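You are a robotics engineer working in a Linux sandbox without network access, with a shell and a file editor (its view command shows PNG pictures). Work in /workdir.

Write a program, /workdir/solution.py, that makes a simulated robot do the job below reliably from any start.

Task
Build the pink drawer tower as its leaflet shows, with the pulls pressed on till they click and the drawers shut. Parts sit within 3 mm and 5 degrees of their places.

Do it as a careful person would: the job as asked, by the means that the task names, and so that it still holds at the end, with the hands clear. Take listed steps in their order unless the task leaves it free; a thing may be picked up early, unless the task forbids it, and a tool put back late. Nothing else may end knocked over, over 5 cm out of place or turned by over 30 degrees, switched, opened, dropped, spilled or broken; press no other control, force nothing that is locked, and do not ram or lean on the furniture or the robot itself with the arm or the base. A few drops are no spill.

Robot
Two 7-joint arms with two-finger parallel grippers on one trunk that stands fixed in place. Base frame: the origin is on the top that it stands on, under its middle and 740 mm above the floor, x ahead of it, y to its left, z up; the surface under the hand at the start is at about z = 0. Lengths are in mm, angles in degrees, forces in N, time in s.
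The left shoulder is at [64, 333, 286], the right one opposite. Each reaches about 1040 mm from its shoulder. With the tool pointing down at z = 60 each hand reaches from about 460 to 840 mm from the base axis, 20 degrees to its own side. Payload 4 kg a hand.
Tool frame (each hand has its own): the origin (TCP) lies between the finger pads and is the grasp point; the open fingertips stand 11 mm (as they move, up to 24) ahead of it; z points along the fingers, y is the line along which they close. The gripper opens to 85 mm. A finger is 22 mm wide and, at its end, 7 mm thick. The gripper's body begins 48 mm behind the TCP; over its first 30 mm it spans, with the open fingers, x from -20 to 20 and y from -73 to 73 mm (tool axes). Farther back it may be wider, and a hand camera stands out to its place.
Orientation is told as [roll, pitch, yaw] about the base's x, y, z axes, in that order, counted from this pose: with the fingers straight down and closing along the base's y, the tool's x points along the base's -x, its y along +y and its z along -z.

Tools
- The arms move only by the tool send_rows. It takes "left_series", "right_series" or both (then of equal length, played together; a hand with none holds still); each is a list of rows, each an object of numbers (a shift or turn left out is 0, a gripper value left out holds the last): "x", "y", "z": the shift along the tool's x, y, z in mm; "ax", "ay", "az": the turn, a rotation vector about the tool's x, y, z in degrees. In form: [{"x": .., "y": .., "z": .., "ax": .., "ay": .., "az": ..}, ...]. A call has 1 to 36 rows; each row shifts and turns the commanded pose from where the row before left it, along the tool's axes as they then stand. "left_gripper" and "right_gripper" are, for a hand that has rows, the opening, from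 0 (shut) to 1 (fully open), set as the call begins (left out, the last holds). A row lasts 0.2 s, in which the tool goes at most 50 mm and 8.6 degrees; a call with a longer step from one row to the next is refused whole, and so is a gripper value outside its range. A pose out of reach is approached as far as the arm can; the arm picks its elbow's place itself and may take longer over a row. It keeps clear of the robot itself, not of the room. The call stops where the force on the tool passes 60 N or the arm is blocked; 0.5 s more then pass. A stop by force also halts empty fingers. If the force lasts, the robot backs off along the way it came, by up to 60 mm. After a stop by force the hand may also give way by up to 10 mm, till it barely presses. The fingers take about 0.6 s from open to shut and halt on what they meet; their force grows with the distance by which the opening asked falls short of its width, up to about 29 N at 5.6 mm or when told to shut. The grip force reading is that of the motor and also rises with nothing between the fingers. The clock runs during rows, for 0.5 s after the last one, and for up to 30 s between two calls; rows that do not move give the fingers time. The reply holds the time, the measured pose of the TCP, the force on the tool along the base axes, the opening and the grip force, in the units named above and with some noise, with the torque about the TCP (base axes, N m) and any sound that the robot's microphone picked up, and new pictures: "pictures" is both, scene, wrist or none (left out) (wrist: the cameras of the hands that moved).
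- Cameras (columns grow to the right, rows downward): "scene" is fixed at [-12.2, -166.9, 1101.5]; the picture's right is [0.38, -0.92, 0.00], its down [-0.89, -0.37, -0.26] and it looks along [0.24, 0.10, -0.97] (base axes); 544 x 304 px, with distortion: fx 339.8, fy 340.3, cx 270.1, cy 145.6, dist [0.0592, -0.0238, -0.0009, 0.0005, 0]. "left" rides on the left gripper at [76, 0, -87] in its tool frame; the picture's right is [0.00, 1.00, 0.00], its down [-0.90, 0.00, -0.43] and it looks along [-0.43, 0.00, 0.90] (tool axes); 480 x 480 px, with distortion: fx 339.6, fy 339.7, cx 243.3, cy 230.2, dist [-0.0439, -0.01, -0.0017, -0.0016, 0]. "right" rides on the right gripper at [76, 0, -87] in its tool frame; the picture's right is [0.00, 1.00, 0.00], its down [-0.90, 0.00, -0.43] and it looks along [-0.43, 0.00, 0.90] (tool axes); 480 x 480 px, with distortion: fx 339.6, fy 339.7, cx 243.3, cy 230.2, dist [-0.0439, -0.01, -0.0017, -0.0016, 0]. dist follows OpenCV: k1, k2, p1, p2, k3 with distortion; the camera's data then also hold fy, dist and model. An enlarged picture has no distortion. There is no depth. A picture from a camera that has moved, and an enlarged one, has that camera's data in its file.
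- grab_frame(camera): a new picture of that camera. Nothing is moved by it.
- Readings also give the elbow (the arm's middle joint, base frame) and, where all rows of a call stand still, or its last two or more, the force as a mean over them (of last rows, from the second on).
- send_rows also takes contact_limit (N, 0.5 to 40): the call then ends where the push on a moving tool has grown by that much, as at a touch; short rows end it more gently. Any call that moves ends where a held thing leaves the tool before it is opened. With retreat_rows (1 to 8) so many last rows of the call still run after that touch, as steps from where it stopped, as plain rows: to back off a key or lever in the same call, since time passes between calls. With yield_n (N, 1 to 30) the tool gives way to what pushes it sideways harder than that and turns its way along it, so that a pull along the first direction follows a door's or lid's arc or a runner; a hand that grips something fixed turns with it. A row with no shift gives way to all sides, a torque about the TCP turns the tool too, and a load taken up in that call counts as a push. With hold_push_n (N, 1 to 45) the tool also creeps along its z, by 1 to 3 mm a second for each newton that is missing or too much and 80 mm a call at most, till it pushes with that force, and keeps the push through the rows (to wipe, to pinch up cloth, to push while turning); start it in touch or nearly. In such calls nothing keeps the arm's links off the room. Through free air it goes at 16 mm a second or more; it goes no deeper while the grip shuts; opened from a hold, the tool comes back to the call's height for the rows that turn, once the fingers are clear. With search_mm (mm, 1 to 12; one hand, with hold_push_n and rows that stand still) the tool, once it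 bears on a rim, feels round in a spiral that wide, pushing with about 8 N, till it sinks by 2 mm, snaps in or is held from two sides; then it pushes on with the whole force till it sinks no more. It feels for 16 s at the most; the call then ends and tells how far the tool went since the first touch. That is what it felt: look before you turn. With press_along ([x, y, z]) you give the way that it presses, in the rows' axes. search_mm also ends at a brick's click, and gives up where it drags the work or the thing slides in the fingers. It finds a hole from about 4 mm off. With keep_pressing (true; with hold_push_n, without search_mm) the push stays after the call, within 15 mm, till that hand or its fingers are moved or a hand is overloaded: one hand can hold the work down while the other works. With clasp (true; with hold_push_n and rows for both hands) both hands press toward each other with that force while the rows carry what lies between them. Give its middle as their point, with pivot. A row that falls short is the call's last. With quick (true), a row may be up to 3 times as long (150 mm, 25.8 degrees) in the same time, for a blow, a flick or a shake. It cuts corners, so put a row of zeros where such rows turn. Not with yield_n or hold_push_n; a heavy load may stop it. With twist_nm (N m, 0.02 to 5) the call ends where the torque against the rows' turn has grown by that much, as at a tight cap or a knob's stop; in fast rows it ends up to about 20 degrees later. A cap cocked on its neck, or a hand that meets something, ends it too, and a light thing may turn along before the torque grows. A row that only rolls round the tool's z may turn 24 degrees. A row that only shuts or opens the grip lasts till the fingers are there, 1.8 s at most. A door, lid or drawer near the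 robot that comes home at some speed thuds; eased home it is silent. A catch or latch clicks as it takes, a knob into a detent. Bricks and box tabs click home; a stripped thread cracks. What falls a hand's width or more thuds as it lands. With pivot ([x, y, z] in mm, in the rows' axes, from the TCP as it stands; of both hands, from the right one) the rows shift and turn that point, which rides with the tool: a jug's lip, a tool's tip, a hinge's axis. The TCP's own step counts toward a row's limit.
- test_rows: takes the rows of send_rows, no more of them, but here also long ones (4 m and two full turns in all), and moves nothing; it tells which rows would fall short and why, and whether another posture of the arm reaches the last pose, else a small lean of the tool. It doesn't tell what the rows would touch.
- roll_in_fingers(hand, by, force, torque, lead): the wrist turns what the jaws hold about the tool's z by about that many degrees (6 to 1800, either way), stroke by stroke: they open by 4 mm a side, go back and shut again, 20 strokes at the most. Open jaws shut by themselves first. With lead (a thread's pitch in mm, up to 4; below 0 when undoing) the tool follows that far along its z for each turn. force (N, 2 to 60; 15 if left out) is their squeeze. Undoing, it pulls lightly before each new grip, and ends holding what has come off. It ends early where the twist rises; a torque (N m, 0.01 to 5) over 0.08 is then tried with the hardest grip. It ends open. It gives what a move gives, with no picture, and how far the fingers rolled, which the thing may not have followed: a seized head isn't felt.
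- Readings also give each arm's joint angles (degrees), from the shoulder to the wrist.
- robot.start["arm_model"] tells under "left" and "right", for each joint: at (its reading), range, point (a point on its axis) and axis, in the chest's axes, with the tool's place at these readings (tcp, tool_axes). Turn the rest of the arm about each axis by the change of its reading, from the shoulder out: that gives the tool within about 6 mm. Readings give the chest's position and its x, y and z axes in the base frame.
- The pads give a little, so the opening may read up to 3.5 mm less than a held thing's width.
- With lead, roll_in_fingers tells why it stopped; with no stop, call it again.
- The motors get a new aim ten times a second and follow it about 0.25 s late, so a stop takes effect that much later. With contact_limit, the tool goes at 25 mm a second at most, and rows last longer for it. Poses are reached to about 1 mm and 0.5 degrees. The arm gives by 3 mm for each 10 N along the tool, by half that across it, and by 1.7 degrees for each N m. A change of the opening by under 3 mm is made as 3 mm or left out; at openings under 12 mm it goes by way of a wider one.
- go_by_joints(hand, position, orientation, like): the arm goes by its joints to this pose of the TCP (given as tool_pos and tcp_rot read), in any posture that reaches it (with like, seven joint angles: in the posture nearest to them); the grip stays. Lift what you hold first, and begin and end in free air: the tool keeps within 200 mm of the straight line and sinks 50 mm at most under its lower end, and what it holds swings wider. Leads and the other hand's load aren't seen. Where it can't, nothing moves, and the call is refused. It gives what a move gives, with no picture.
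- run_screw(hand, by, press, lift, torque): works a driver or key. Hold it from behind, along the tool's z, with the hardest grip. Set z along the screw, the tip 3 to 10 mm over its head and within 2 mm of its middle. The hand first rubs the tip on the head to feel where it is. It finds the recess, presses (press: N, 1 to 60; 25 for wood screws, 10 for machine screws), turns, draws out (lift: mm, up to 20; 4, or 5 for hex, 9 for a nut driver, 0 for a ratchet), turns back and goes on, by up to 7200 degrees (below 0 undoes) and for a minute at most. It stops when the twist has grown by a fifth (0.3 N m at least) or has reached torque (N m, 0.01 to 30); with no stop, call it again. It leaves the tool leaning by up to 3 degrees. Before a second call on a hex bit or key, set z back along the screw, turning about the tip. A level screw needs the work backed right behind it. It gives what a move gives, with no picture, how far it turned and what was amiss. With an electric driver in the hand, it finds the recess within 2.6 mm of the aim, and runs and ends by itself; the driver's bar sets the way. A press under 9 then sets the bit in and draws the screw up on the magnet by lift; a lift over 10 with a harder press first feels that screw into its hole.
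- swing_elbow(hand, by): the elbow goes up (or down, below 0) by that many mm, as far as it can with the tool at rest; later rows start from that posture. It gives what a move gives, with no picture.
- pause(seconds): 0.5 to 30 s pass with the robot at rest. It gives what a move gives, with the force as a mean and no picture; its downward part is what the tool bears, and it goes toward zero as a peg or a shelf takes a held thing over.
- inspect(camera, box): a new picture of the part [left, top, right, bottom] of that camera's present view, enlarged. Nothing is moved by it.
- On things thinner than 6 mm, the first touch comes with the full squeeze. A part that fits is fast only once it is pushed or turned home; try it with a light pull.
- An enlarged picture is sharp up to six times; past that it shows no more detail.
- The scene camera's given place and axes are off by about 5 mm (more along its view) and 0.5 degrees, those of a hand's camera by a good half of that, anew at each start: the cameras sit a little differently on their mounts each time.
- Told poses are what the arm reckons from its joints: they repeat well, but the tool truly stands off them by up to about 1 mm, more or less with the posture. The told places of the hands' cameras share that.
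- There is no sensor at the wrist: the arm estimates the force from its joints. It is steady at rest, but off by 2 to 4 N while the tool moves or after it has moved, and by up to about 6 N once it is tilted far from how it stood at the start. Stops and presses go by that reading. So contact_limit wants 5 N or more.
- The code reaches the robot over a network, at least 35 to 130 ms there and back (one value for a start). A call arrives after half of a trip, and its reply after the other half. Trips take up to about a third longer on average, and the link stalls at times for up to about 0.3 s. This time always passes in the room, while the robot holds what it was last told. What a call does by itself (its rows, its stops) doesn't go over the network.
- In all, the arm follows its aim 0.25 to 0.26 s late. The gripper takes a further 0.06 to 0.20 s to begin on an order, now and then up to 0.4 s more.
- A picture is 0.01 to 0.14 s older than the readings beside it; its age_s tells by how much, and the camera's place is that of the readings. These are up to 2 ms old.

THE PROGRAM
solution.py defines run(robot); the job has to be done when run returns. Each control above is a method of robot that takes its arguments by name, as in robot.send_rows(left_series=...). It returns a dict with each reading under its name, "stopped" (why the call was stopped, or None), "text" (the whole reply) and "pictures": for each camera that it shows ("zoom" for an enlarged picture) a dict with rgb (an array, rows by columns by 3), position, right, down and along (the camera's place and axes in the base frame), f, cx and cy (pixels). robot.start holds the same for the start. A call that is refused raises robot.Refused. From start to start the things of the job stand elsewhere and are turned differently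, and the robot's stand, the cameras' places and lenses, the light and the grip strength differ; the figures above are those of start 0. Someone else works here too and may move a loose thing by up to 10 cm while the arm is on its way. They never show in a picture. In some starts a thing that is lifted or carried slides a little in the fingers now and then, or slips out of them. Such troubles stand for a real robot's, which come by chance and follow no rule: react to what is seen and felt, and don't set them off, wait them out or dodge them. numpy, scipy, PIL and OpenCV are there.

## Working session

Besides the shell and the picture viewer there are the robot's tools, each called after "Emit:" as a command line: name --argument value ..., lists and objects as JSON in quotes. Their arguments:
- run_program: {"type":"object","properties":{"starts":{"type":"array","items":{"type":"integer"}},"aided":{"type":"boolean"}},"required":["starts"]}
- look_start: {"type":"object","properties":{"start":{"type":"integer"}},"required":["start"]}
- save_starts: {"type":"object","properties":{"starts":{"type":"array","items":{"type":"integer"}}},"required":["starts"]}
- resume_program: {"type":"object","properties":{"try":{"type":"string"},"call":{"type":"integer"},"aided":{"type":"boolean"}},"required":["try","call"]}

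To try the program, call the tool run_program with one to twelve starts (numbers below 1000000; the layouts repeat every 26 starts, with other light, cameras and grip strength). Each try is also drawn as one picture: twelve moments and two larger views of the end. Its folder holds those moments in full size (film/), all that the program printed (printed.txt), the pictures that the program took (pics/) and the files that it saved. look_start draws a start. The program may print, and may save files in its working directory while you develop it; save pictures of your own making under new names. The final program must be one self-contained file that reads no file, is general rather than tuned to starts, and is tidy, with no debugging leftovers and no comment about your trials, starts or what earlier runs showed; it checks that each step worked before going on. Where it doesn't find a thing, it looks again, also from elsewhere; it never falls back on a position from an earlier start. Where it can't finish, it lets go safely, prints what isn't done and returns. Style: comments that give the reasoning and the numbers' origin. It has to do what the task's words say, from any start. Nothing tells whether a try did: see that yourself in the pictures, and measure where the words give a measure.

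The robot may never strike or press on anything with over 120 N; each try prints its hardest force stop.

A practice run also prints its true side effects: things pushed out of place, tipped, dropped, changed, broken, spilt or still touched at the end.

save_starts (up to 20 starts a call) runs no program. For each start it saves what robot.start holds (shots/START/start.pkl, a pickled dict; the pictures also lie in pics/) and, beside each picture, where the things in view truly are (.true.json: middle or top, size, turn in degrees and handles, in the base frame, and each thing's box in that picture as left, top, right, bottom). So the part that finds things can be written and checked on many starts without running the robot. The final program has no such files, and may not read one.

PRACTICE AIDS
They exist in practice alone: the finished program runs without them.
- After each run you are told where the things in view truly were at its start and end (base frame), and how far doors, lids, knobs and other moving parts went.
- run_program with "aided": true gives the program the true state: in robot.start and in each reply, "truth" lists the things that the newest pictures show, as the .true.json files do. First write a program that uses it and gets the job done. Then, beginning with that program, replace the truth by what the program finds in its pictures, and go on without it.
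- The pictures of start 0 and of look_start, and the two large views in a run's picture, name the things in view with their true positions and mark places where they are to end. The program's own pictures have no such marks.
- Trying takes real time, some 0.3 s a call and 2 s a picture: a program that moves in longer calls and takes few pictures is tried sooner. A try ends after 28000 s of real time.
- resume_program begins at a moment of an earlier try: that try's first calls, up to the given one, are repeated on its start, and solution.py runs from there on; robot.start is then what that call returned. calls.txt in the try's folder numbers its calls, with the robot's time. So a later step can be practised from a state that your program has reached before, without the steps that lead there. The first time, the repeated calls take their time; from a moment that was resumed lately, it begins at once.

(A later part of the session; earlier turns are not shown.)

```bash
cd /workdir && cat src/55_grips.py src/60_travel.py
```

```text
# ------------------------------------------------------------------ choosing a grip

# Where a part can be pinched: a frame whose y is the closing line, the half sizes of what lies between the pads,
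# and a bonus for holding it near its middle.
PINCHES = dict(
    base=[(flat(0, 54.5, 13), (11, 1.5, 5), 0)],
    wall=[(flat(0, 0, 17, 90), (19, 6, 17), 0)],
    drawer=[(flat(0, -52.6, 22), (11, 1.4, 8), 0), (flat(0, 52.6, 22), (11, 1.4, 8), -0.1), (flat(0, 0, 18, 90), (19, 38, 12), 0)]
    + [(flat(k * 36.6, y, 22, 90), (11, 1.4, 8), -0.2) for k in (-1, 1) for y in (-18, 18)],
    divider=[(flat(0, 0, 17), (15, 1.5, 8), 0)],
    shelf=[(flat(k * 37.75, 0, 4, 90), (15, 13.25, 4), 0) for k in (-1, 1)]
    + [(flat(0, -46.25, 4), (11, 9.75, 4), -0.2), (flat(0, 44.25, 4), (11, 11.75, 4), -0.3)],
    top=[(flat(0, -4.5, 11), (11, 9.2, 5), 0), (flat(0, 21.2, 11), (11, 34.8, 5), -0.1), (flat(0, -49.2, 11), (15, 6.8, 5), -0.4)],
    pull=[(flat(0, -1, 5.25, 90), (6.5, 13, 5.25), 0), (flat(0, -5, 5.25), (5, 10.5, 5.25), -0.2)],
    cup=[(flat(0, 0, 36, yaw), (2, 21, 12), 0) for yaw in range(0, 180, 30)])


def opening_for(width):
    """5 mm of air on either side; under 12 mm the fingers would first swing wider."""
    return float(np.clip(width + 10, 14, 85))


@functools.cache
def finger_points(opening):
    boxes = finger_boxes(opening)
    slim = boxes[:, 1, 2] > tip_ahead(opening) - 20
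    return np.vstack([skin(boxes[slim], 4), skin(boxes[~slim], 9)])


WRIST_POINTS = skin(WRIST_BOXES, 16)


@functools.cache
def grips_of(kind):
    """Tool poses in the part's frame, each with the width gripped and its worth, which grows with the pads' area.
    The pads lie flat whichever way the tool leans about the closing line."""
    poses, widths, worths = [], [], []
    for frame, (half_x, half_y, half_z), bonus in PINCHES[kind]:
        face = np.stack(np.meshgrid(np.linspace(-half_x, half_x, 21), [0], np.linspace(-half_z, half_z, 21)), -1).reshape(-1, 3)
        full = min(1, 11 / half_x) * min(1, 9 / half_z)
        offsets = dict(pull=np.arange(-12, 13, 2), cup=[0]).get(kind, [0, 11 - half_x, half_x - 11] if half_x > 11 else [0])
        for lean, side, offset in itertools.product(np.arange(0, 360, 7.5), (0, 180), offsets):
            tool = turn(Y, lean) @ DOWN @ turn(Z, side) @ shift(offset)
            local = apply(inv(tool), face)
            depths = local[abs(local[:, 0]) <= 11, 2]
            for tip in np.arange(min(depths.max(), depths.min() + 20), depths.min() + 3.5, -max(0.8, half_z / 8)):
                share = np.sum(depths <= tip) / len(face) / full
                if share > 0.22:
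                    poses.append(frame @ tool @ shift(z=tip - tip_ahead(2 * half_y)))
                    widths.append(2 * half_y)
                    worths.append(bonus + np.log(min(share, 1)) - 0.01 * abs(offset))
    return np.array(poses), np.array(widths), np.array(worths)


def lean_of(tools):
    return np.degrees(np.arccos(np.clip(-tools[..., 2, 2], -1, 1)))


class Berth:
    """A part at some pose, and how well a hand can come to it there from above."""

    def __init__(self, world, part, pose):
        self.pose, boxes = pose, part.shape.boxes
        self.around = world.terrain(pose[:3, 3], 330, 1.0, skip=[part])
        self.whole = world.terrain(pose[:3, 3], 150, 1.0, skip=[part], extra=[(pose, boxes)])

    def cost(self, grips, widths):
        """Infinite where the hand would come within 1.5 mm of something; less room than 4, 10 or 25 mm costs a little."""
        tools = self.pose @ grips
        cost = np.where(lean_of(tools) < 61, (lean_of(tools) / 35) ** 2, np.inf)
        for width in np.unique(widths):
            shut, apart = finger_points(width), finger_points(opening_for(width))
            tips = shut[shut[:, 2] > shut[:, 2].max() - 1]
            for terrain, points, margin, air, fine in (
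                    (self.around, tips, 1.5, 0.8, np.inf), (self.whole, apart, 1.5, 0.8, np.inf), (self.around, shut, 1.5, 0.8, np.inf),
                    (self.around, WRIST_POINTS, 8, 6, np.inf), (self.around, apart, 4, 0.8, 0.4), (self.around, apart, 10, 0.8, 0.15),
                    (self.around, WRIST_POINTS, 25, 20, 0.4)):
                open_ones = np.flatnonzero((widths == width) & np.isfinite(cost))
                for some in np.array_split(open_ones, len(open_ones) // 300 + 1):
                    cost[some] += np.where(terrain.headroom(tools[some], points, margin) < air, fine, 0)
        return cost


def reach_cost(world, arm, tools):
    """Infinite for poses out of the arm's reach, there or 50 mm higher; being near a joint's end costs a little."""
    _, first, back = np.unique(np.round(tools.reshape(-1, 16) / ([0.01, 0.01, 0.01, 12] * 4)), axis=0, return_index=True, return_inverse=True)
    room = np.minimum(*(world.reach(arm, shift(z=z) @ tools[first])[1] for z in (0, 50)))[back.ravel()]
    return np.where(room > 4, 0.8 * np.maximum(1 - room / 20, 0) ** 2, np.inf)


def grip_costs(world, part, pose, fit=True):
    """For each arm and each grip: the cost of holding the part at this pose. Only the grips that are `fit` are tried."""
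    grips, widths, _ = grips_of(part.kind)
    costs = np.full((2, len(grips)), np.inf)
    some = np.flatnonzero(fit & (lean_of(pose @ grips) < 61))
    room = Berth(world, part, pose).cost(grips[some], widths[some])
    some, room = some[np.isfinite(room)], room[np.isfinite(room)]
    if len(some):
        costs[:, some] = [room + reach_cost(world, arm, pose @ grips[some]) for arm in world.rig.arms]
    return costs


class Seat:
    """Where a part is to go: `place` in the frame of the part `host`, or on the table if that is None.
    It meets its guides `entry` mm above."""

    def __init__(self, place, host=None, entry=0.0):
        self.place, self.host, self.entry = place, host, entry

    @property
    def goal(self):
        return self.host.pose @ self.place if self.host else self.place

    def miss(self, pose):
        """The shift and the turn by which a pose is off."""
        return six_of(inv(self.goal) @ pose)


@dataclasses.dataclass
class Plan:
    """Which arm takes which part by which grip (the tool's pose on the part), and to which seat."""
    arm: Arm
    part: Part
    grip: np.ndarray
    width: float
    seat: Seat
    cost: float


def plan_move(world, part, seats, stops=(), shunned=()):
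    """The first move on a part's best way to one of the seats, or None. On the way it may be laid down at up to two
    of the stops and be taken anew. Grips like those of the `shunned` plans cost more."""
    grips, widths, worths = grips_of(part.kind)
    fit = bool(stops) | np.any([lean_of(seat.goal @ grips) < 61 for seat in seats], axis=0)
    here = grip_costs(world, part, part.pose, fit) - worths
    if np.isinf(here).all():
        return None
    for old in (plan for plan in shunned if plan.part is part):
        alike = (np.einsum('nij,ij->n', grips[:, :3, :3], old.grip[:3, :3]) > 2.8) & (widths == old.width)
        here[world.rig.arms.index(old.arm)] += 1.5 * alike
    ends = ways = [(seat, grip_costs(world, part, seat.goal, bool(stops) | np.isfinite(here).any(0))) for seat in seats]
    halts = [(stop, grip_costs(world, part, stop.goal)) for stop in stops]
    for _ in range(2):
        onward = np.min([costs for _, costs in ways], axis=0) - worths
        ways = ends + [(stop, costs + 2 + (costs + onward).min()) for stop, costs in halts]
    seat, total = min(((seat, here + costs) for seat, costs in ways), key=lambda way: way[1].min())
    side, k = np.unravel_index(total.argmin(), total.shape)
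    return Plan(world.rig.arms[side], part, grips[k], widths[k], seat, total.min()) if np.isfinite(total.min()) else None


# ------------------------------------------------------------------ getting about


def tool_at(heading, pitch):
    """The tool pointing down, its camera on the side away from `heading`; a pitch leans the camera towards the vertical."""
    return turn(Z, heading) @ turn(Y, pitch) @ DOWN


class Pilot:
    """Moves the arms through free air."""

    def __init__(self, world):
        self.world, self.rig, self.parked = world, world.rig, set()

    def unfold(self):
        """Draws each hand up and back along its own arm, where the way must be free, and sets its elbow upright."""
        for arm in self.rig.arms:
            bearing, radius, z = arm.chain.polar(arm.aim)
            arm.slide(25 * Z)
            arm.line(arm.chain.at_polar(arm.aim, bearing, min(radius, 330), 400))
        for arm in self.rig.arms:
            goal = arm.aim @ turn(Z, -arm.chain.handed * arm.chain.solve([arm.aim])[0][0, 6])
            self.take_posture(arm, goal, arm.chain.solve([goal])[0][0])
            self.parked.add(arm)

    def take_posture(self, arm, pose, q):
        angles = Rotation.from_matrix((pose @ DOWN)[:3, :3]).as_euler('xyz', degrees=True)
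        with contextlib.suppress(self.rig.robot.Refused):
            self.rig.call('go_by_joints', hand=arm.name, position=pose[:3, 3].tolist(), orientation=angles.tolist(), like=q.tolist())
        arm.aim = arm.pose

    def route(self, arm, goal, terrain):
        """The lowest way to the goal that keeps 15 mm over everything: up, round the shoulder and down."""
        chain, start, points = arm.chain, arm.aim, arm.points
        snug = min(2, *terrain.headroom([start, goal], points, 4)) - 1

        def clear(poses, margin, air):
            q, room = self.world.reach(arm, poses)
            return room.min() > min(1, room[0] - 1) and np.all(abs(np.diff(q[:, 6])) < 60) and terrain.headroom(poses, points, margin).min() >= air

        straight = [start] + between(start, goal, 12, 5)
        if norm(rotvec(inv(start) @ goal)) < 25 and len(straight) < 16 and clear(straight, 8, 8):
            return between(start, goal, 25, 7)
        ends = chain.polar(start), chain.polar(goal)
        for margin, (rise, draw) in itertools.product((24, 12, 4), self.DETOURS):
            height = max(start[2, 3], goal[2, 3]) + rise
            a, b = (chain.at_polar(pose, bearing, radius + np.clip(400 - radius, -draw, draw), height)
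                    for pose, (bearing, radius, _) in zip((start, goal), ends))
            if terrain.headroom([a, b], points, margin).min() < 15 or self.world.reach(arm, [a, b])[1].min() < 1:
                continue
            across = chain.swing(a, b, arm.joints[6])
            # Slanting legs begin with a lift, to come out from between the neighbours.
            up, down = (between(p, shift(z=min(40, height - p[2, 3])) @ p, 25, 7) for p in (start, goal))
            up, down = up + between(up[-1], a, 25, 7), down + between(down[-1], b, 25, 7)
            if clear([a] + across, margin, 15) and clear([start] + up, 4, snug) and clear([goal] + down, 4, snug):
                return up + across + down[::-1] + [goal]
        return None

    DETOURS = sorted(itertools.product((0, 30, 70, 120, 190, 270), (0, 70, 160, 300)), key=lambda d: d[0] + 0.6 * d[1])

    @staticmethod
    def gap(spines, others):
        """The air between two arms."""
        return spatial.cKDTree(others.reshape(-1, 3)).query(spines.reshape(-1, 3))[0].min() - 110

    def make_way(self, arm, poses):
        """Parks the other arm high, near its own shoulder and as far as may be from these poses of `arm`."""
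        other = self.rig.other(arm)
        spines = arm.chain.spine(arm.chain.solve(poses)[0])
        air = self.gap(spines, other.chain.spine(other.joints))
        if other in self.parked and air > 50:
            return
        terrain, side = self.world.terrain(), np.sign(other.chain.shoulder[1])
        spots = np.array([other.chain.at_polar(tool_at(side * bearing + 180 + roll, 0), side * bearing, radius, 420)
                          for bearing in range(-50, 110, 10) for radius in (290, 380) for roll in (-90, 0, 90)])
        q, room = self.world.reach(other, spots)
        worth = np.array([min(self.gap(spines, spine), 220) for spine in other.chain.spine(q)]) - 0.1 * abs(q - other.joints).max(1)
        fit = (room > 10) & (terrain.headroom(spots, other.points, 24) > 30)
        for k in [k for k in np.argsort(-worth) if fit[k] and worth[k] > -10][:12]:
            path = self.route(other, spots[k], terrain)
            if path and self.gap(other.chain.spine(other.chain.solve(path)[0]), arm.chain.spine(arm.joints)) > 0:
                self.follow(other, path)
                self.parked.add(other)
                return
        if air < 10:
            raise Setback('the other arm has nowhere to go')

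    def safe_run(self, arm, postures, poses):
        """For each posture: through how many of the poses the elbow stays high and off the walls, and the joints off their ends."""
        q = arm.chain.track(postures, poses).reshape(-1, 7)
        least = min(14, self.world.elbow_room(arm, arm.joints)[0] - 2)
        sideways = abs(np.sin(np.radians(q[:, 1])) * np.sin(np.radians(q[:, 2])))
        safe = (self.world.elbow_room(arm, q) > least) & (arm.chain.slack(q) > 1) & (sideways < 0.3)
        return np.cumprod(safe.reshape(-1, len(poses)), axis=1).sum(1)

    def follow(self, arm, path, beyond=()):
        """Goes along a path, and on the way sets the elbow anew before it drifts too far.
        The last posture also serves for the poses `beyond`."""
        poses, fresh = path + list(beyond), False
        while poses:
            run = self.safe_run(arm, arm.joints, poses)[0]
            if run < min(len(poses), 6) and not fresh:
                postures = arm.chain.postures(arm.aim)
                postures = postures[self.world.elbow_room(arm, postures) > 14]
                runs, fresh = self.safe_run(arm, postures, poses) if len(postures) else [0], True
                if max(runs) > run:
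                    self.take_posture(arm, arm.aim, postures[np.argmax(runs)])
                continue
            ahead = len(poses) - len(beyond)
            if ahead == 0 and (run == len(poses) or fresh):
                break
            if run == 0:
                raise Setback(f'the {arm.name} elbow has no room')
            leg = poses[:min(ahead, run if run == len(poses) else max(1, run - 2))]
            stopped = arm.send(leg)
            miss = six_of(inv(arm.pose) @ leg[-1])
            if stopped or norm(miss[:3]) > 5 or norm(miss[3:]) > 3:
                arm.aim = arm.pose
                raise Setback(f'the {arm.name} arm did not arrive: {stopped}')
            poses, fresh = poses[len(leg):], False

    def go(self, arm, goal, then=None):
        """Takes the arm to a pose in free air, from which it may go straight on to the pose `then`."""
        path = self.route(arm, goal, self.world.terrain())
        if path is None:
            raise Setback(f'no way for the {arm.name} arm')
        beyond = [] if then is None else between(goal, then, norm((then - goal)[:3, 3]) / 2.5 + 1, 180)
        self.make_way(arm, [arm.aim] + path + beyond)
        self.parked.discard(arm)
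        self.follow(arm, path, beyond)

    def above(self, arm, pose, least=25.0):
        """The pose raised till the hand and its load are in free air."""
        terrain = self.world.terrain(pose[:3, 3], 360, 2.0)
        rises = [max(least, 16 - terrain.headroom(pose, arm.points, margin)[0]) for margin in (12, 6, 2)]
        return shift(z=next((r for r in rises if r < 140), 70)) @ pose

    def view(self, arms, target, distance, turned=None, unlike=()):
        """Takes a hand camera to where it sees the target from about `distance`, steeply and clear of the fingers.
        The hand is turned as `turned` if that can be, and otherwise than the poses `unlike`."""
        terrain, choices = self.world.terrain(), []
        for arm in arms:
            tools = [tool_at(heading, pitch) for heading in range(0, 360, 20) for pitch in (-20, 0, 14, 32, 50)]
            tools = np.array(tools + ([] if turned is None else [turned]))
            sight = tools[:, :3, :3] @ arm.camera[:3, :3] @ unit([0, -0.2, 1])
            cost = 5 * (1 + sight[:, 2]) + (lean_of(tools) / 60) ** 2 - 3.0 * (np.arange(len(tools)) == 90)
            for pose in unlike:
                cost += 2 * np.maximum(tools[:, :3, 0] @ pose[:3, 0], 0) ** 2
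            for stretch in (1, 1.25, 1.55, 0.85):
                poses = tools.copy()
                poses[:, :3, 3] = target - stretch * distance * sight - tools[:, :3, :3] @ arm.camera[:3, 3]
                q, room = self.world.reach(arm, poses)
                total = cost + 3 * abs(np.log(stretch)) + abs(q - arm.joints).max(1) / 500 + np.maximum(1 - room / 25, 0)
                total += 0.4 * (terrain.headroom(poses, arm.points, 24) < 20) + 0.3 * (arm in self.parked)
                fit = (room > 6) & (sight[:, 2] < -0.7) & (terrain.headroom(poses, arm.points, 12) > 16)
                choices += [(c, arm, pose) for c, pose in zip(total[fit], poses[fit])]
        for _, arm, pose in sorted(choices, key=lambda c: c[0])[:8]:
            with contextlib.suppress(Setback):
                self.go(arm, pose)
                return arm
        return None
```

```bash
cd /workdir && cat src/65_survey.py src/66_track.py
```

```text
# ------------------------------------------------------------------ the first look round


def look_at(arm, points):
    """A picture of these points, enlarged if they fill only part of the view."""
    view = arm.foresee(arm.pose)
    uv = view.project(points)
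    least = max(40, 40 * view.f[0] / norm(points.mean(0) - view.pose[:3, 3]))  # over 6 pixels to the mm, bevels blur the edges
    middle, half = (uv.min(0) + uv.max(0)) / 2, max(np.ptp(uv, axis=0).max() / 2 + 10, least)
    if half > 170:
        return arm.snap()
    middle = np.clip(middle, half, arm.sample.size - half - 1)
    return arm.snap(np.r_[middle - half, middle + half])


def around(part, margin=12.0):
    return apply(part.pose, corners((part.shape.bounds + np.outer([-1, 1], [margin, margin, 0]))[None])[0])


class Scout:
    """Finds the parts and keeps track of them."""

    PITCH, HEIGHT = 170.0, 420.0  # pictures from this height and this far apart show each spot steeply about three times

    def __init__(self, pilot):
        self.pilot, self.world, self.rig = pilot, pilot.world, pilot.rig
        self.nodes = np.array([(x, y, 0) for x in 140 + self.PITCH * np.arange(4) for y in self.PITCH * np.arange(-5, 6)])

    def tour(self, nodes):
        """Pictures of these spots, each arm taking those on its side."""
        pictures = []
        for arm in sorted(self.rig.arms, key=lambda a: a in self.pilot.parked):
            mine = [n for n in nodes if (n[1] > 0) == (arm.chain.shoulder[1] > 0)]
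            while mine:
                node = mine.pop(int(np.argmin([norm(n - arm.aim[:3, 3]) for n in mine])))
                if self.world.relief.near_table(node):
                    looker = self.pilot.view([arm], node, self.HEIGHT) or self.pilot.view([self.rig.other(arm)], node, self.HEIGHT)
                    if looker:
                        pictures.append(looker.snap())
                        self.world.relief.carve(pictures[-1], self.world.parts)
        return pictures

    def missing(self):
        return [kind for kind in KIT if sum(p.kind == kind for p in self.world.parts) < KIT[kind]]

    def survey(self):
        """Looks round the hands' first places, then round each part found, and farther out while any is missing."""
        world, start = self.world, self.rig.robot.start
        hints, reach, todo = np.array([arm.pose[:3, 3] * [1, 1, 0] for arm in self.rig.arms]), 260, self.nodes
        overviews = [Picture(start['pictures']['scene'])]
        self.pilot.unfold()
        overviews.append(Picture(self.rig.robot.grab_frame(camera='scene')['pictures']['scene']))
        pictures = [arm.snap() for arm in self.rig.arms]
        for picture in overviews + pictures:
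            world.relief.carve(picture, [], 2)
        calibrated = False
        while reach < 700:
            near = norm(todo[:, None] - hints).min(1) < reach
            fresh, todo = self.tour(todo[near]), todo[~near]
            pictures += fresh
            if fresh and not calibrated:
                calibrated = self.calibrate_both(pictures)
            if fresh and calibrated:
                # A part that was first seen at the edge of a picture is measured again from the better views.
                world.parts = [p for p in world.parts if confirm(p, pictures, 6.0) and p.match > 0.5]
                world.parts += search(self.missing(), pictures, world.parts, *self.bounds(pictures))
                log('found', collections.Counter(p.kind for p in world.parts))  # dev
            if not fresh and not self.missing():
                break
            hints = np.array([p.middle * [1, 1, 0] for p in world.parts] or hints)
            reach = 150 if fresh else reach + self.PITCH
        for part in world.parts:
            part.pose = fit_resting(part, best_views(pictures, part, 3), world.solids([part])).pose
        dividers = [p for p in world.parts if p.kind == 'divider']
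        world.parts += [find_board(dividers, pictures)] if dividers else []
        world.relief = Relief(self.rig)
        for picture in overviews:
            world.relief.carve(picture, [], 5)
        for picture in pictures:
            world.relief.carve(picture, world.parts)
        world.parts += [Part('rack', flat(*p.pose[:2, 3], 0, yaw_of(p.pose))) for p in world.parts if p.kind == 'wall']
        for part in world.parts:
            world.relief.clear_under(part)
        log_world(world)  # dev

    @staticmethod
    def bounds(pictures):
        spots = np.array([p.on_level(p.size * [0.5, 0.35], 0)[:2] for p in pictures])
        return np.maximum(spots.min(0) - 220, [-40, -1000]), spots.max(0) + 220

    def calibrate_both(self, pictures):
        """Calibrates the hands' cameras on the plates that the pictures show; till then two views may differ by 12 mm."""
        plates = search(['base', 'shelf', 'top'], pictures, [], *self.bounds(pictures), doubt=14.0)
        if not (plates and all(self.calibrate(arm, plates) for arm in self.rig.arms)):
            return False
        for picture in pictures:
            picture.mount = picture.arm.mount
        return True

    def calibrate(self, arm, plates):
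        """Finds how the camera really sits on the hand, from views of one plate with the hand turned four ways."""
        for plate in sorted(plates, key=lambda p: abs(arm.chain.polar(p.pose)[1] - 430) + abs(p.pose[0, 3] - 320))[:3]:
            pictures, poses = [], []
            while len(poses) < 4 and self.pilot.view([arm], plate.middle, 230, unlike=poses):
                poses.append(arm.pose)
                pictures.append(look_at(arm, around(plate, 15)))
            trials = [[fit_resting(p, [picture], reach=12, play=(6, 0.5), count=2) for picture in pictures] for p in turnings(plate)[::2]]
            fits = [f for f in max(trials, key=lambda t: sum(map(merit, t))) if f.match > 0.45]
            log('calibrate', arm.name, plate.kind, [round(sum(map(merit, t))) for t in trials], [round(float(f.match), 2) for f in fits])  # dev
            if len(fits) >= 3:
                mount, plate.pose = fit_mount(fits)
                for picture in pictures:
                    picture.mount = mount
                proof = fit_resting(plate, pictures, reach=3, play=(0.3, 0.1))
                log('  mount', np.round(six_of(mount), 2), 'plate', np.round(six_of(plate.pose), 2), round(proof.match, 2))  # dev
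                if proof.match > 0.5:
                    arm.mount = mount
                    return True
        return False


# ------------------------------------------------------------------ close looks

SURE = 0.4  # a close look at a part that is there finds more than this share of its edges, a wrong guess less


class Watch:
    """Measures parts from near by, and finds again those that have gone."""

    def __init__(self, scout):
        self.scout, self.pilot, self.world = scout, scout.pilot, scout.world

    def lookout(self, arm, tool, members, pose, others, least, spot):
        """Takes the hand, turned as `tool`, to a place near that pose from which the members' edges best tell where the `spot` is."""
        terrain = self.world.terrain(tool[:3, 3], 500, 2.0)
        away = unit((tool[:3, :3] @ [-1, 0, -0.3]) * [1, 1, 0])
        back = unit(Z - tool[:3, 2])
        offsets = np.array([a * away + b * np.cross(Z, away) + c * back / back[2]
                            for a in (-35, 0, 35, 70, 105) for b in (-80, -40, 0, 40, 80) for c in least + np.array([0, 40, 85])])
        poses = np.array([shift(*offset) @ tool for offset in offsets])
        fit = (terrain.headroom(poses, arm.points, 6) > 12) & (self.world.reach(arm, poses)[1] > 3)
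        doubts = []
        for offset, at in zip(offsets[fit], poses[fit]):
            load = [(at @ arm.grasp, arm.held.shape.boxes)] if arm.held else []
            o = Outline(members, pose, arm.foresee(at), others + load)
            J = o.gradient(pose, flat(*spot))
            H = 0.5 * J.T * o.firmness @ J + np.diag(1 / np.square([5, 5, 2, 0.5, 0.5, 5]))
            # A degree of turn counts as a millimetre, and the arm errs by about 1 mm in 700 on its way from there.
            doubts.append(np.diag(np.linalg.inv(H)) @ [1, 1, 0.3, 0, 0, 1] + (norm(offset) / 700) ** 2)
        for k in np.argsort(doubts)[:3]:
            log('    lookout', np.round(offsets[fit][k]), round(doubts[k] ** 0.5, 2))  # dev
            with contextlib.suppress(Setback):
                return self.pilot.go(arm, poses[fit][k], tool)
        self.pilot.go(arm, self.pilot.above(arm, tool, least + 30), tool)

    def refit(self, part, pictures, loose=False):
        """Corrects a part's pose from close pictures; False if they don't show it there."""
        others = self.world.solids([part])
        angle = 24 if part.kind == 'pull' else 6
        fits = [fit_resting(p, pictures, others, 8, angle, (4, 15) if loose else (0.6, 0.2), 2) for p in turnings(part)]
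        fit = max(fits, key=merit)
        log_fit('see_' + part.kind, fit)  # dev
        log('    merits', [round(merit(f)) for f in fits], 'moved', np.round(six_of(inv(part.pose) @ fit.pose), 1))  # dev
        if fit.match > SURE:
            part.pose = fit.pose
            part.pose = settled(part) if loose else part.pose
        return fit.match > SURE

    def study(self, part, arms=None):
        """Two close looks from different sides, which tell how a part lies even if it leans on something."""
        pictures, poses, arms = [], [], arms or self.world.rig.arms
        while len(poses) < 2:
            arm = self.pilot.view(arms, part.middle, 150 + part.shape.radius, unlike=poses)
            if arm is None:
                break
            arms = [arm]
            poses.append(arm.pose)
            pictures.append(look_at(arm, around(part)))
        return bool(pictures) and self.refit(part, pictures, loose=True)

    def examine(self, part, arm, tool):
        """A look at a part on the way to taking it."""
        self.lookout(arm, tool, part.members, part.pose, self.world.solids([part]), 70, part.middle)
        if not (self.refit(part, [look_at(arm, around(part))]) or self.study(part, [arm])):
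            part.lost = True
            raise Setback(f'a {part.kind} is not where it was')

    def refind(self, part):
        """Looks for a part that isn't where it was: near by first, then all over the table."""
        world, centre, pictures = self.world, part.middle * [1, 1, 0], []
        known = [p for p in world.parts if not p.lost and p.kind in KIT]
        nodes = sorted(self.scout.nodes, key=lambda n: norm(n - centre))
        for spots in ([centre, centre], nodes[:4], nodes[4:12], nodes[12:]):
            poses = []
            for spot in spots:
                arm = world.relief.near_table(spot) and self.pilot.view(world.rig.arms, spot, 360, unlike=poses[-1:])
                if arm:
                    poses.append(arm.pose)
                    pictures.append(arm.snap())
            for found in search([part.kind], pictures, known, *self.scout.bounds(pictures)) if pictures else []:
                log('  refound', part.kind, np.round(six_of(part.pose)), '->', np.round(six_of(found.pose)))  # dev
                part.pose, part.lost = found.pose, False
                self.study(part)
                return
        raise Setback(f'a {part.kind} is nowhere to be seen')

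    def in_hand(self, arm):
        """Measures how the held part sits. The pads leave it free only to slide between them and to turn about their line."""
        part, prior = arm.held, arm.pose @ arm.grasp
        picture = look_at(arm, apply(prior, corners(part.shape.bounds[None] + [[-8], [8]])[0]))
        pads = arm.pose @ shift(z=tip_ahead(arm.width) - 8)
        pictures, spread = [picture], (3, 0.5, 3, 1, 5, 1)
        fit = best_fit(part.members, prior, pictures, spread, (), pads, {0: (1, 1), 2: (1, 1)}, 2)
        # Things behind the part have edges too, so a slide is only believed if it fits clearly better.
        for reach, gain in ((8, 0.03), (24, 0.1)):
            if reach == 8 or fit.match < 0.4:
                slid = best_fit(part.members, prior, pictures, np.multiply(spread, [reach / 8, 1, reach / 8, 1, reach / 8, 1]), (), pads,
                                {0: (reach, 0.75 + reach / 32), 2: (0.6 * reach + 3, 0.75 + reach / 32), 4: (reach + 4, 1.5 + reach / 16)}, 4)
                fit = slid if slid.match > fit.match + gain else fit
        log_fit('hand_' + part.kind, fit)  # dev
        log('    slid', np.round(six_of(inv(pads) @ fit.pose @ inv(prior) @ pads), 2))  # dev
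        if fit.match > 0.25:
            arm.grasp = inv(arm.pose) @ fit.pose

    def frame(self):
        """The tower's uppermost pink parts. All have a little play, so those lower down tell less about the next seat."""
        return [p for p in self.world.tower if p.shape.colour == 'pink'][-3:]

    def locate(self, pictures, load=()):
        """Measures where the tower stands now; it is light and slides at any touch."""
        base, frame = self.world.tower[0], self.frame()
        level = flat(*base.pose[:2, 3], 0, yaw_of(base.pose))
        fit = best_fit(members_of(frame, base.pose), level, pictures, (8, 8, 1, 0.25, 0.25, 8), self.world.solids(frame) + list(load),
                       level @ shift(z=frame[-1].middle[2]), {0: (9, 1.5), 1: (9, 1.5), 5: (6, 1)})
        log_fit('tower', fit)  # dev
        log('    tower moved', np.round(six_of(inv(base.pose @ shift(z=frame[-1].middle[2])) @ fit.pose @ shift(z=frame[-1].middle[2])), 2))  # dev
        if fit.match < 0.33:
            raise Setback('the tower is not where it was')
        self.world.move(base, fit.pose)

    def measure_drawer(self, drawer, pictures, load=()):
        """A drawer may be drawn out, and has a millimetre of play to either side."""
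        base = self.world.tower[0]
        riders = [p for p in self.world.riders(drawer) if p in self.world.tower]
        centred = base.pose @ shift(*apply(inv(base.pose), drawer.pose[:3, 3]) * [0, 1, 1])
        fit = best_fit(members_of(riders, drawer.pose), centred, pictures, (0.5, 5, 0.2, 0.1, 0.1, 0.4), self.world.solids(riders) + list(load),
                       centred, {1: (10, 1)})
        log_fit('host', fit)  # dev
        log('    drawer at', np.round(six_of(inv(base.pose) @ fit.pose), 2))  # dev
        if fit.match > 0.25:
            self.world.move(drawer, fit.pose)

    def sight(self, arm, seat):
        """Measures the held part and its seat from one place, so that the arm's and the camera's errors cancel."""
        world, host = self.world, seat.host
        guides = self.frame() + [host] * (host.kind == 'drawer')
        self.lookout(arm, seat.goal @ inv(arm.grasp), members_of(guides, host.pose), host.pose, world.solids(guides),
                     seat.entry + 25, seat.goal[:3, 3] + seat.entry * Z)
        self.in_hand(arm)
        pictures = [look_at(arm, np.vstack([around(p) for p in guides]))]
        load = [(arm.pose @ arm.grasp, arm.held.shape.boxes)]
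        self.locate(pictures, load)
        if host.kind == 'drawer':
            self.measure_drawer(host, pictures, load)

    def sits(self, arm, part, seat):
        """Whether a picture shows the part in its seat. A plate hides the walls that it would be measured against,
        but its pegs leave it no play: if it lies level and low enough, it tells where the tower is."""
        plate, wide = part.kind in ('shelf', 'top'), [arm.snap()]
        if not plate:
            self.locate(wide)
        if seat.host.kind == 'drawer':
            self.measure_drawer(seat.host, wide)
        close = [look_at(arm, around(part))] if part.shape.radius < 20 else wide
        reach = 8 if plate else 3
        fit = best_fit(part.members, seat.goal, close, (reach, reach, 2, 2, 2, 3), self.world.solids([part]), seat.goal,
                       {0: (reach, 1), 1: (reach, 1)}, 2)
        miss = seat.miss(fit.pose)
        log_fit('check_' + part.kind, fit)  # dev
        log('    CHECK', part.kind, np.round(miss, 2))  # dev
        if fit.match < 0.3 or norm(miss[:3] * [3 / reach, 3 / reach, 1]) > 2.8 or norm(miss[3:]) > 4:
            return False
        shifted = seat.goal @ flat(*miss[:2], 0, miss[5])
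        if plate:
            self.world.move(seat.host, shifted @ inv(seat.place))
        part.pose = shifted if part.kind == 'drawer' else seat.goal
        return True

    def check(self, arm, part, seat):
        """Looks whether a part that has been let go sits in its seat; a doubt gets more looks from other sides."""
        part.pose, part.host, poses = seat.goal, seat.host, []
        with contextlib.suppress(Setback):
            self.lookout(arm, arm.aim, part.members, part.pose, self.world.solids([part]), 25, part.middle)
        while arm and len(poses) < 3:
            with contextlib.suppress(Setback):
                if self.sits(arm, part, seat):
                    return
            poses.append(arm.pose)
            arm = len(poses) < 3 and self.pilot.view(self.world.rig.arms, part.middle, 220, unlike=poses)
        part.host = None
        part.lost = not self.study(part)
        raise Setback(f'the {part.kind} does not sit right')

    def face(self, drawer):
        """Measures a drawer from the front, for the parts above hide it."""
        base = self.world.tower[0]
        arm = self.pilot.view(self.world.rig.arms, apply(drawer.pose, [0, -60, 20]), 220, tool_at(yaw_of(base.pose) + 90, -22))
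        if arm:
            picture = arm.snap()
            self.locate([picture])
            self.measure_drawer(drawer, [picture])
```

```bash
cd /workdir && cat src/70_hands.py src/80_job.py src/90_dev.py
```

```text
# ------------------------------------------------------------------ taking and putting

TOUCH = 8.0  # N; the force reading wanders by up to 4 N while the arm moves

# Where else to try when a part lands beside its guides, whose chamfers take up about a millimetre.
PECKS = [(0, 0), (1.4, 0), (-1.4, 0), (0, 1.4), (0, -1.4), (1.7, 1.7), (-1.7, -1.7), (1.7, -1.7), (-1.7, 1.7)]


class Hands:
    """All that is done by touching."""

    def __init__(self, watch):
        self.watch, self.pilot, self.world, self.rig = watch, watch.pilot, watch.world, watch.world.rig

    def take(self, plan):
        arm, part, planned = plan.arm, plan.part, plan.part.pose
        self.watch.examine(part, arm, planned @ plan.grip)
        change = six_of(inv(planned) @ part.pose)
        if norm(change[:3]) > 6 or norm(change[3:]) > 10:
            raise Setback(f'the {part.kind} lies otherwise than planned for')
        tool = part.pose @ plan.grip
        above = self.pilot.above(arm, tool)
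        self.pilot.go(arm, above, tool)
        arm.send([arm.aim] * 2, opening_for(plan.width))
        arm.settle(above, 0.6, 0.5)
        if arm.slide(tool[:3, 3] - above[:3, 3], contact_limit=TOUCH) and arm.pose[2, 3] > tool[2, 3] + 1.5:
            raise Setback(f'the fingers met something over the {part.kind}')
        arm.settle(tool, 0.7, 0.6)
        arm.fingers(0)
        if not max(plan.width - 4, 0.4 * plan.width) < arm.opening < plan.width + 1.5:
            arm.fingers(opening_for(plan.width))
            raise Setback(f'the fingers missed the {part.kind}')
        # The fingers have centred the part between them.
        off = apply(inv(arm.pose), tool[:3, 3])
        arm.held, arm.width, arm.grasp = part, plan.width, shift(y=-off[1]) @ inv(arm.pose) @ part.pose
        if arm.slide(16 * Z, 4) or arm.line(self.pilot.above(arm, arm.aim, 10)):
            raise Setback(f'the {part.kind} does not come free')

    def release(self, arm):
        arm.let_go()
        arm.fingers(opening_for(arm.width))
        arm.line(self.pilot.above(arm, arm.aim))

    def lower(self, arm, goal, hover, under=6.0):
        """Lowers the held part from `hover` mm over a pose till it touches; how high over that pose it then is."""
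        arm.settle(shift(z=hover) @ goal @ inv(arm.grasp))
        arm.slide(-(hover + under) * Z, 3, contact_limit=TOUCH)
        log('    lowered', np.round(six_of(inv(goal) @ arm.pose @ arm.grasp), 2))  # dev
        return (arm.pose @ arm.grasp - goal)[2, 3]

    def lay(self, arm, seat):
        """Lays the held part down on the table."""
        tool = seat.goal @ inv(arm.grasp)
        self.pilot.go(arm, self.pilot.above(arm, tool, 20), tool)
        self.watch.in_hand(arm)
        arm.line(shift(z=8) @ seat.goal @ inv(arm.grasp), 12)
        if self.lower(arm, seat.goal, 8, 10) > 7:
            raise Setback('the spot for laying a part down is not free')
        self.release(arm)

    def put(self, arm, seat, pecks):
        """Sets the held part into its seat in the tower."""
        kind, hover = arm.held.kind, seat.entry + 3
        self.watch.sight(arm, seat)
        # A drawer has to clear the stop behind it, and a pull the drawer's rim.
        out = shift(y=-dict(drawer=6.0, pull=2.5).get(kind, 0.0))
        goal, tool = seat.goal @ out if kind == 'drawer' else seat.goal, seat.goal @ out @ inv(arm.grasp)
        self.pilot.go(arm, self.pilot.above(arm, shift(z=hover) @ tool, 12), tool)
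        if arm.line(shift(z=hover) @ tool, 6, contact_limit=TOUCH):
            raise Setback(f'something is in the way of the {kind}')
        self.rig.heard = ''
        for x, y in pecks:
            arm.line(shift(z=hover) @ goal @ shift(x, y) @ inv(arm.grasp))
            height = self.lower(arm, goal @ shift(x, y), hover)
            if height < -3.5:
                raise Setback(f'the {kind} found nothing to rest on')
            if height < (6 if kind == 'pull' else 2.5):  # a pull's stem is then in its hole
                break
            arm.slide((hover - height) * Z)
        else:
            raise Setback(f'the {kind} does not go in')
        if kind == 'drawer':
            arm.slide(0.7 * Z)
            arm.slide(seat.goal[:3, 3] - goal[:3, 3] + 0.5 * goal[:3, 1], 2, contact_limit=TOUCH)
        self.release(arm)

    def fingertip(self, tips, way):
        """Takes a hand with shut fingers to the best of the poses `tips`, from which it is to push by `way`."""
        tools = np.array(tips) @ shift(z=-tip_ahead(0))
        terrain = self.world.terrain(tools[0, :3, 3], 360, 1.0)
        fit = (terrain.headroom(tools, finger_points(0), 1) > 1) & (terrain.headroom(shift(*way) @ tools, WRIST_POINTS, 8) > 6)
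        choices = [(cost + norm(rotvec(inv(arm.aim) @ tool)) / 400 + (arm in self.pilot.parked), arm, tool)
                   for arm in self.rig.arms for cost, tool in zip(reach_cost(self.world, arm, tools)[fit], tools[fit]) if cost < np.inf]
        if not choices:
            raise Setback('no finger can get there')
        return min(choices, key=lambda choice: choice[0])[1:]

    def press(self, pull, seat):
        """Presses a pull home with the flat ends of the shut fingers. In a pinch it would tip the drawer forward,
        for its lug stands out over the edge; under a flat end it can't tip without rising."""
        spot = seat.goal @ shift(0, -8, pull.shape.bounds[1, 2] + 10)
        arm, tool = self.fingertip([spot @ tool_at(yaw, 0) for yaw in (90, -90)], -10 * Z)
        self.pilot.go(arm, self.pilot.above(arm, tool), tool)
        arm.fingers(0)
        arm.line(tool, 12)
        arm.settle(tool)
        arm.slide(-13 * Z, 3, contact_limit=TOUCH)
        while 'snap' not in self.rig.heard and arm.reading('force')[2] < 30 and arm.aim[2, 3] > tool[2, 3] - 25:
            if arm.slide(-2 * Z):
                break
        log('    pressed', np.round((arm.pose - tool)[:3, 3], 1), self.rig.heard)  # dev
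        arm.line(self.pilot.above(arm, tool))

    def push_in(self, pull, by):
        """Pushes a drawer in by its pull's nose, with the edge of the shut fingers' end."""
        nose = pull.pose @ shift(0, pull.shape.bounds[0, 1] - 6, 5)
        tips = [nose @ tool_at(90, -lean) @ shift(-11) @ turn(Z, side) for lean in (20, 35, 50) for side in (0, 180)]
        way = (6 + by) * nose[:3, 1]
        arm, tool = self.fingertip(tips, way)
        self.pilot.go(arm, self.pilot.above(arm, tool), tool)
        arm.fingers(0)
        if not arm.line(tool, 12, contact_limit=TOUCH):
            arm.settle(tool)
            arm.slide(way, 2, contact_limit=TOUCH)
            arm.line(tool, 6)
        arm.line(self.pilot.above(arm, tool))


# ------------------------------------------------------------------ the job

# The leaflet's steps after the base.
STEPS = ['wall', 'wall', 'drawer', 'pull', 'divider', 'shelf'] * 2 + ['wall', 'wall', 'drawer', 'pull', 'divider', 'top', 'cup']


class Job:
    TRIES = 14

    def __init__(self, robot):
        self.rig = Rig(robot)
        self.world = World(self.rig)
        self.pilot = Pilot(self.world)
        self.scout = Scout(self.pilot)
        self.watch = Watch(self.scout)
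        self.hands = Hands(self.watch)

    def seats(self, step):
        """The seat of a step's part, once for each way round in which it fits."""
        tower, kind = self.world.tower, STEPS[step]
        floor = 9 + 42 * (step // 6)  # the base is 9 mm thick, a wall 34 mm high and a shelf 8 mm thick
        host = [p for p in tower if p.kind == 'drawer'][-1] if kind in ('pull', 'divider') else tower[0]
        place, entry, turns = dict(
            wall=(shift(PEG_X * (2 * (step % 2) - 1), 0, floor), 7, (0, 180)),
            drawer=(shift(0, -1, floor), 34, [0]),
            pull=(shift(0, -60, 14), 8.5, [0]),
            divider=(shift(0, 0, 4), 26, (0, 180)),
            shelf=(shift(0, 0, floor + 34), 15, [0]),
            top=(shift(0, 0, floor + 34), 15, [0]),
            cup=(shift(0, 22, floor - 3), 11, range(0, 360, 60)))[kind]
        return [Seat(place @ turn(Z, yaw), host, entry) for yaw in turns]

    def stops(self, part, spot):
        return [Seat(flat(*spot, 0, yaw) @ rest) for rest in STOPS[part.kind] for yaw in range(0, 360, 60)]

    def choose(self, kind, seats, shunned):
        """A plan for one of the loose parts of a kind; those before the tower's front go first, to make room there."""
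        world = self.world
        front = apply(world.tower[0].pose, [0, -70, 0])
        parts = sorted((p for p in world.loose if p.kind == kind), key=lambda p: norm(p.middle - front))
        plans = []
        for part in parts:
            plans += filter(None, [plan_move(world, part, seats, (), shunned)])
            if plans and (plans[-1].cost < 2 or norm(part.middle - world.tower[0].middle) < 80):
                return plans[-1]
        for tries in range(3):
            if plans and min(plan.cost for plan in plans) < 5:
                break
            for part in parts:
                for spot in itertools.islice(world.free_spots(part), tries, tries + 1):
                    plans += filter(None, [plan_move(world, part, seats, self.stops(part, spot), shunned)])
                if plans:
                    return min(plans, key=lambda plan: plan.cost)
        if not plans:
            raise Setback(f'no {kind} can be brought to its place')
        return min(plans, key=lambda plan: plan.cost)

    def recover(self):
        """Gets the hands into free air and finds again what is lost."""
        for arm in self.rig.arms:
            arm.aim = arm.pose
            if self.world.terrain(arm.aim[:3, 3], 360, 2.0).headroom(arm.aim, arm.points, 6)[0] < 16:
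                arm.line(self.pilot.above(arm, arm.aim, 10), 8)
        for part in [p for p in self.world.parts if p.lost]:
            self.watch.refind(part)

    def persist(self, action, *arguments):
        """Does something over again till it works."""
        for tries in range(self.TRIES):
            try:
                if tries:
                    self.recover()
                return action(*arguments)
            except Setback as setback:
                log('SETBACK', setback)  # dev
                reason = setback
        raise reason

    def lay_aside(self, arm):
        """Lays the held part down as it is turned now, or as near to that as it can rest."""
        part = arm.held
        grip, stops = inv(arm.grasp), [s for spot in itertools.islice(self.world.free_spots(part), 4) for s in self.stops(part, spot)]
        tools = np.array([stop.goal @ grip for stop in stops])
        costs = reach_cost(self.world, arm, tools) + (lean_of(tools) / 35) ** 2
        for k in np.argsort(costs)[:12]:
            if np.isfinite(costs[k] + Berth(self.world, part, stops[k].goal).cost(grip[None], np.array([arm.width]))[0]):
                return self.hands.lay(arm, stops[k])
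        raise Setback(f'there is no room to lay the {part.kind} down')

    def install(self, step, tried):
        """Builds in a step's part. `tried` gathers the plans, one entry for each go at a seat."""
        hands, seats = self.hands, self.seats(step)
        if tried and tried[-1].arm.held and (tried[-1].seat.host is None or sum(p is tried[-1] for p in tried) >= 3):
            self.lay_aside(tried[-1].arm)
        plan = tried[-1] if tried and tried[-1].arm.held else None
        if plan:
            tried.append(plan)
        while not (plan and plan.seat.host):
            plan = self.choose(STEPS[step], seats, tried)
            log('PLAN', plan.part.kind, np.round(plan.part.middle), plan.arm.name, 'width', plan.width, 'cost', round(plan.cost, 2), 'leans',  # dev
                round(lean_of(plan.part.pose @ plan.grip)), round(lean_of(plan.seat.goal @ plan.grip)), '' if plan.seat.host else f'STOP at {np.round(six_of(plan.seat.goal))}')  # dev
            tried.append(plan)
            hands.take(plan)
            if plan.seat.host is None:
                hands.lay(plan.arm, plan.seat)
                self.watch.study(plan.part)
                if len(tried) > 2 * self.TRIES:
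                    raise Setback(f'the {plan.part.kind} does not stay as it is laid down')
        hands.put(plan.arm, plan.seat, PECKS[:4 * sum(p is plan for p in tried) - 3])
        if plan.part.kind == 'pull' and 'snap' not in self.rig.heard:
            hands.press(plan.part, plan.seat)
        self.watch.check(plan.arm, plan.part, plan.seat)
        self.world.tower.append(plan.part)

    def shut(self, level, look):
        """Sees to it that a drawer is in as far as it goes."""
        drawer, pull = ([p for p in self.world.tower if p.kind == kind][level] for kind in ('drawer', 'pull'))
        if look:
            self.watch.face(drawer)
        out = -1 - apply(inv(self.world.tower[0].pose), drawer.pose[:3, 3])[1]
        log('    drawer', level, 'is out by', round(out, 2))  # dev
        if out > 1.5:
            self.hands.push_in(pull, out + 0.7)
            raise Setback('a drawer stood out')

    def build(self):
        world = self.world
        if not world.tower:  # dev
            self.scout.survey()
            world.tower = [p for p in world.parts if p.kind == 'base']
            for part in world.parts:
                if part.kind in ('base', 'pull'):
                    self.watch.study(part)
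        for step in range(len(world.tower) - 1, len(STEPS)):
            checkpoint(self)  # dev
            self.persist(self.install, step, [])
        checkpoint(self)  # dev
        for level in range(3):
            self.persist(self.shut, level, True)


import time, pickle, traceback
_T0, _LOG, _N = time.time(), [], [0, 0, 0.0]
np.set_printoptions(suppress=True, linewidth=200)

def log(*a):
    if not _LOG: _LOG.append(open('log.txt', 'w'))
    print(f'[{time.time() - _T0:4.0f} {_N[2]:5.0f}]', *a, file=_LOG[0], flush=True)

def log_call(rig, name, arguments):
    _N[0] += 1; r = rig.reply; _N[2] = r.get('t', 0)
    hand = arguments.get('hand') or ('left' if 'left_series' in arguments else 'right')
    opts = {k: (round(v, 2) if isinstance(v, float) else v) for k, v in arguments.items() if not k.endswith('series') and k not in ('hand', 'like', 'position', 'orientation')}
    extra = {k: v for k, v in r.items() if k not in ('text', 'pictures', 'stopped', 't') and not k.startswith(('left', 'right', 'chest', 'hardest', 'stops so'))}
    log('   .', name[:5], hand[0], len(arguments.get(hand + '_series', [])), opts or '', r[hand + '_tool_pos'], r[hand + '_tcp_rot'], 'F', r[hand + '_force'], 'w', r[hand + '_gripper_width'],
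        'q', np.round(r[hand + '_joint angles']).astype(int).tolist(), extra or '', ('STOP ' + r['stopped']) if r['stopped'] else '')
    known = ('t:', 'left_', 'right_', 'chest ')
    for line in r['text'].splitlines():
        if line.strip() and not any(k in line for k in ('joints allow', 'so far', 'row 1')) and not line.startswith(known) and line != r['stopped']: log('   TEXT', line[:300])

def log_world(world):
    for p in world.parts: log('  part', p.kind, np.round(p.pose[:3, 3], 1), round(yaw_of(p.pose), 1), round(tilt_of(p.pose), 1), round(float(getattr(p, 'match', 0)), 2))
    h = world.terrain((400, 0), 700, 2.0).heights
    v = np.interp(h, [0, 12, 50, 100, 300, 2000], [0, 50, 110, 160, 225, 255]).astype(np.uint8)
    cv2.imwrite('terrain.png', cv2.applyColorMap(np.ascontiguousarray(v.T[::-1, ::-1]), cv2.COLORMAP_TURBO)[140:590])

def log_fit(name, *fits):
    _N[1] += 1
    ims = {}
    for fit in fits:
        for o, targets, w in fit.pairs:
            p = o.picture
            im = ims.setdefault(id(p), cv2.resize(p.rgb[:, :, ::-1], None, fx=1.5, fy=1.5, interpolation=cv2.INTER_CUBIC))
            trust = w / o.firmness
            for uv, t in zip(o.uv, trust):
                cv2.circle(im, tuple(np.round(((uv + .5) * 1.5 - .5) * 8).astype(int)), 7, (0, 255, 0) if t > 0.3 else (255, 80, 0), -1, cv2.LINE_AA, 3)
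    for k, im in enumerate(ims.values()): cv2.imwrite(f'f{_N[1]:03d}_{name}{k}.jpg', im, [cv2.IMWRITE_JPEG_QUALITY, 88])
    members, prior, pictures, spread, others, axes, spans = fits[0].args
    kinds = {id(s): k for k, s in SHAPES.items()}
    pics = [(p.told, p.f, p.mount, p.blinds, p.arm.name) for p in pictures]
    pickle.dump((_N[1], name, [(kinds[id(s)], T) for s, T in members], prior, pics, spread, list(others), axes, spans, fits[0].pose), open('fits.pkl', 'ab'))
    log(f'  fit f{_N[1]:03d} {name}', *[f'match {f.match:.2f} seen {f.seen:.0f} doubt {np.round(f.doubt, 2)}' for f in fits])

class Counted:
    """Counts the robot's calls, as calls.txt does."""
    def __init__(self, robot, start, n): self._r, self.start, self.n, self.Refused = robot, start, n, robot.Refused
    def __getattr__(self, name):
        def f(**k):
            self.n += 1
            return getattr(self._r, name)(**k)
        return f

def checkpoint(job):
    w, rig = job.world, job.rig
    state = dict(parts=[(p.kind, p.pose) for p in w.parts], hosts=[p.host and w.parts.index(p.host) for p in w.parts], tower=[w.parts.index(p) for p in w.tower], heights=w.relief.heights,
                 arms=[(a.mount, a.aim, a in job.pilot.parked) for a in rig.arms], n=rig.robot.n)
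    pickle.dump(state, open(f'ck{len(w.tower):02d}.pkl', 'wb'))
    log(f'=== checkpoint {len(w.tower)} at call {rig.robot.n}')
    if len(w.tower) >= STOP_AT: raise SystemExit

def run(robot):
    if STATE:
        import base64, zlib
        start, state = pickle.loads(zlib.decompress(base64.b64decode(STATE)))
        start = {**start, **{k: v for k, v in robot.start.items() if k != 'pictures'}}
        job = Job(Counted(robot, start, state['n'])); w = job.world
        w.parts = [Part(*p) for p in state['parts']]; w.tower = [w.parts[k] for k in state['tower']]; w.relief.heights = state['heights']
        for p, h in zip(w.parts, state['hosts']): p.host = None if h is None else w.parts[h]
        for a, (mount, aim, parked) in zip(job.rig.arms, state['arms']):
            a.mount, a.aim, a.told_camera = mount, aim, start['told'][a.name]
            if parked: job.pilot.parked.add(a)
    else:
        start = robot.start
        job = Job(Counted(robot, start, 0))
    small = {**start, 'pictures': {k: {**v, 'rgb': 0 * np.asarray(v['rgb'])} for k, v in start['pictures'].items()}, 'told': {a.name: a.told_camera for a in job.rig.arms}}
    import zlib
    open('start.z', 'wb').write(zlib.compress(pickle.dumps(small)))
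    try:
        job.build()
    except SystemExit:
        pass
    except Exception:
        log(traceback.format_exc()); print(traceback.format_exc()[-500:])
```

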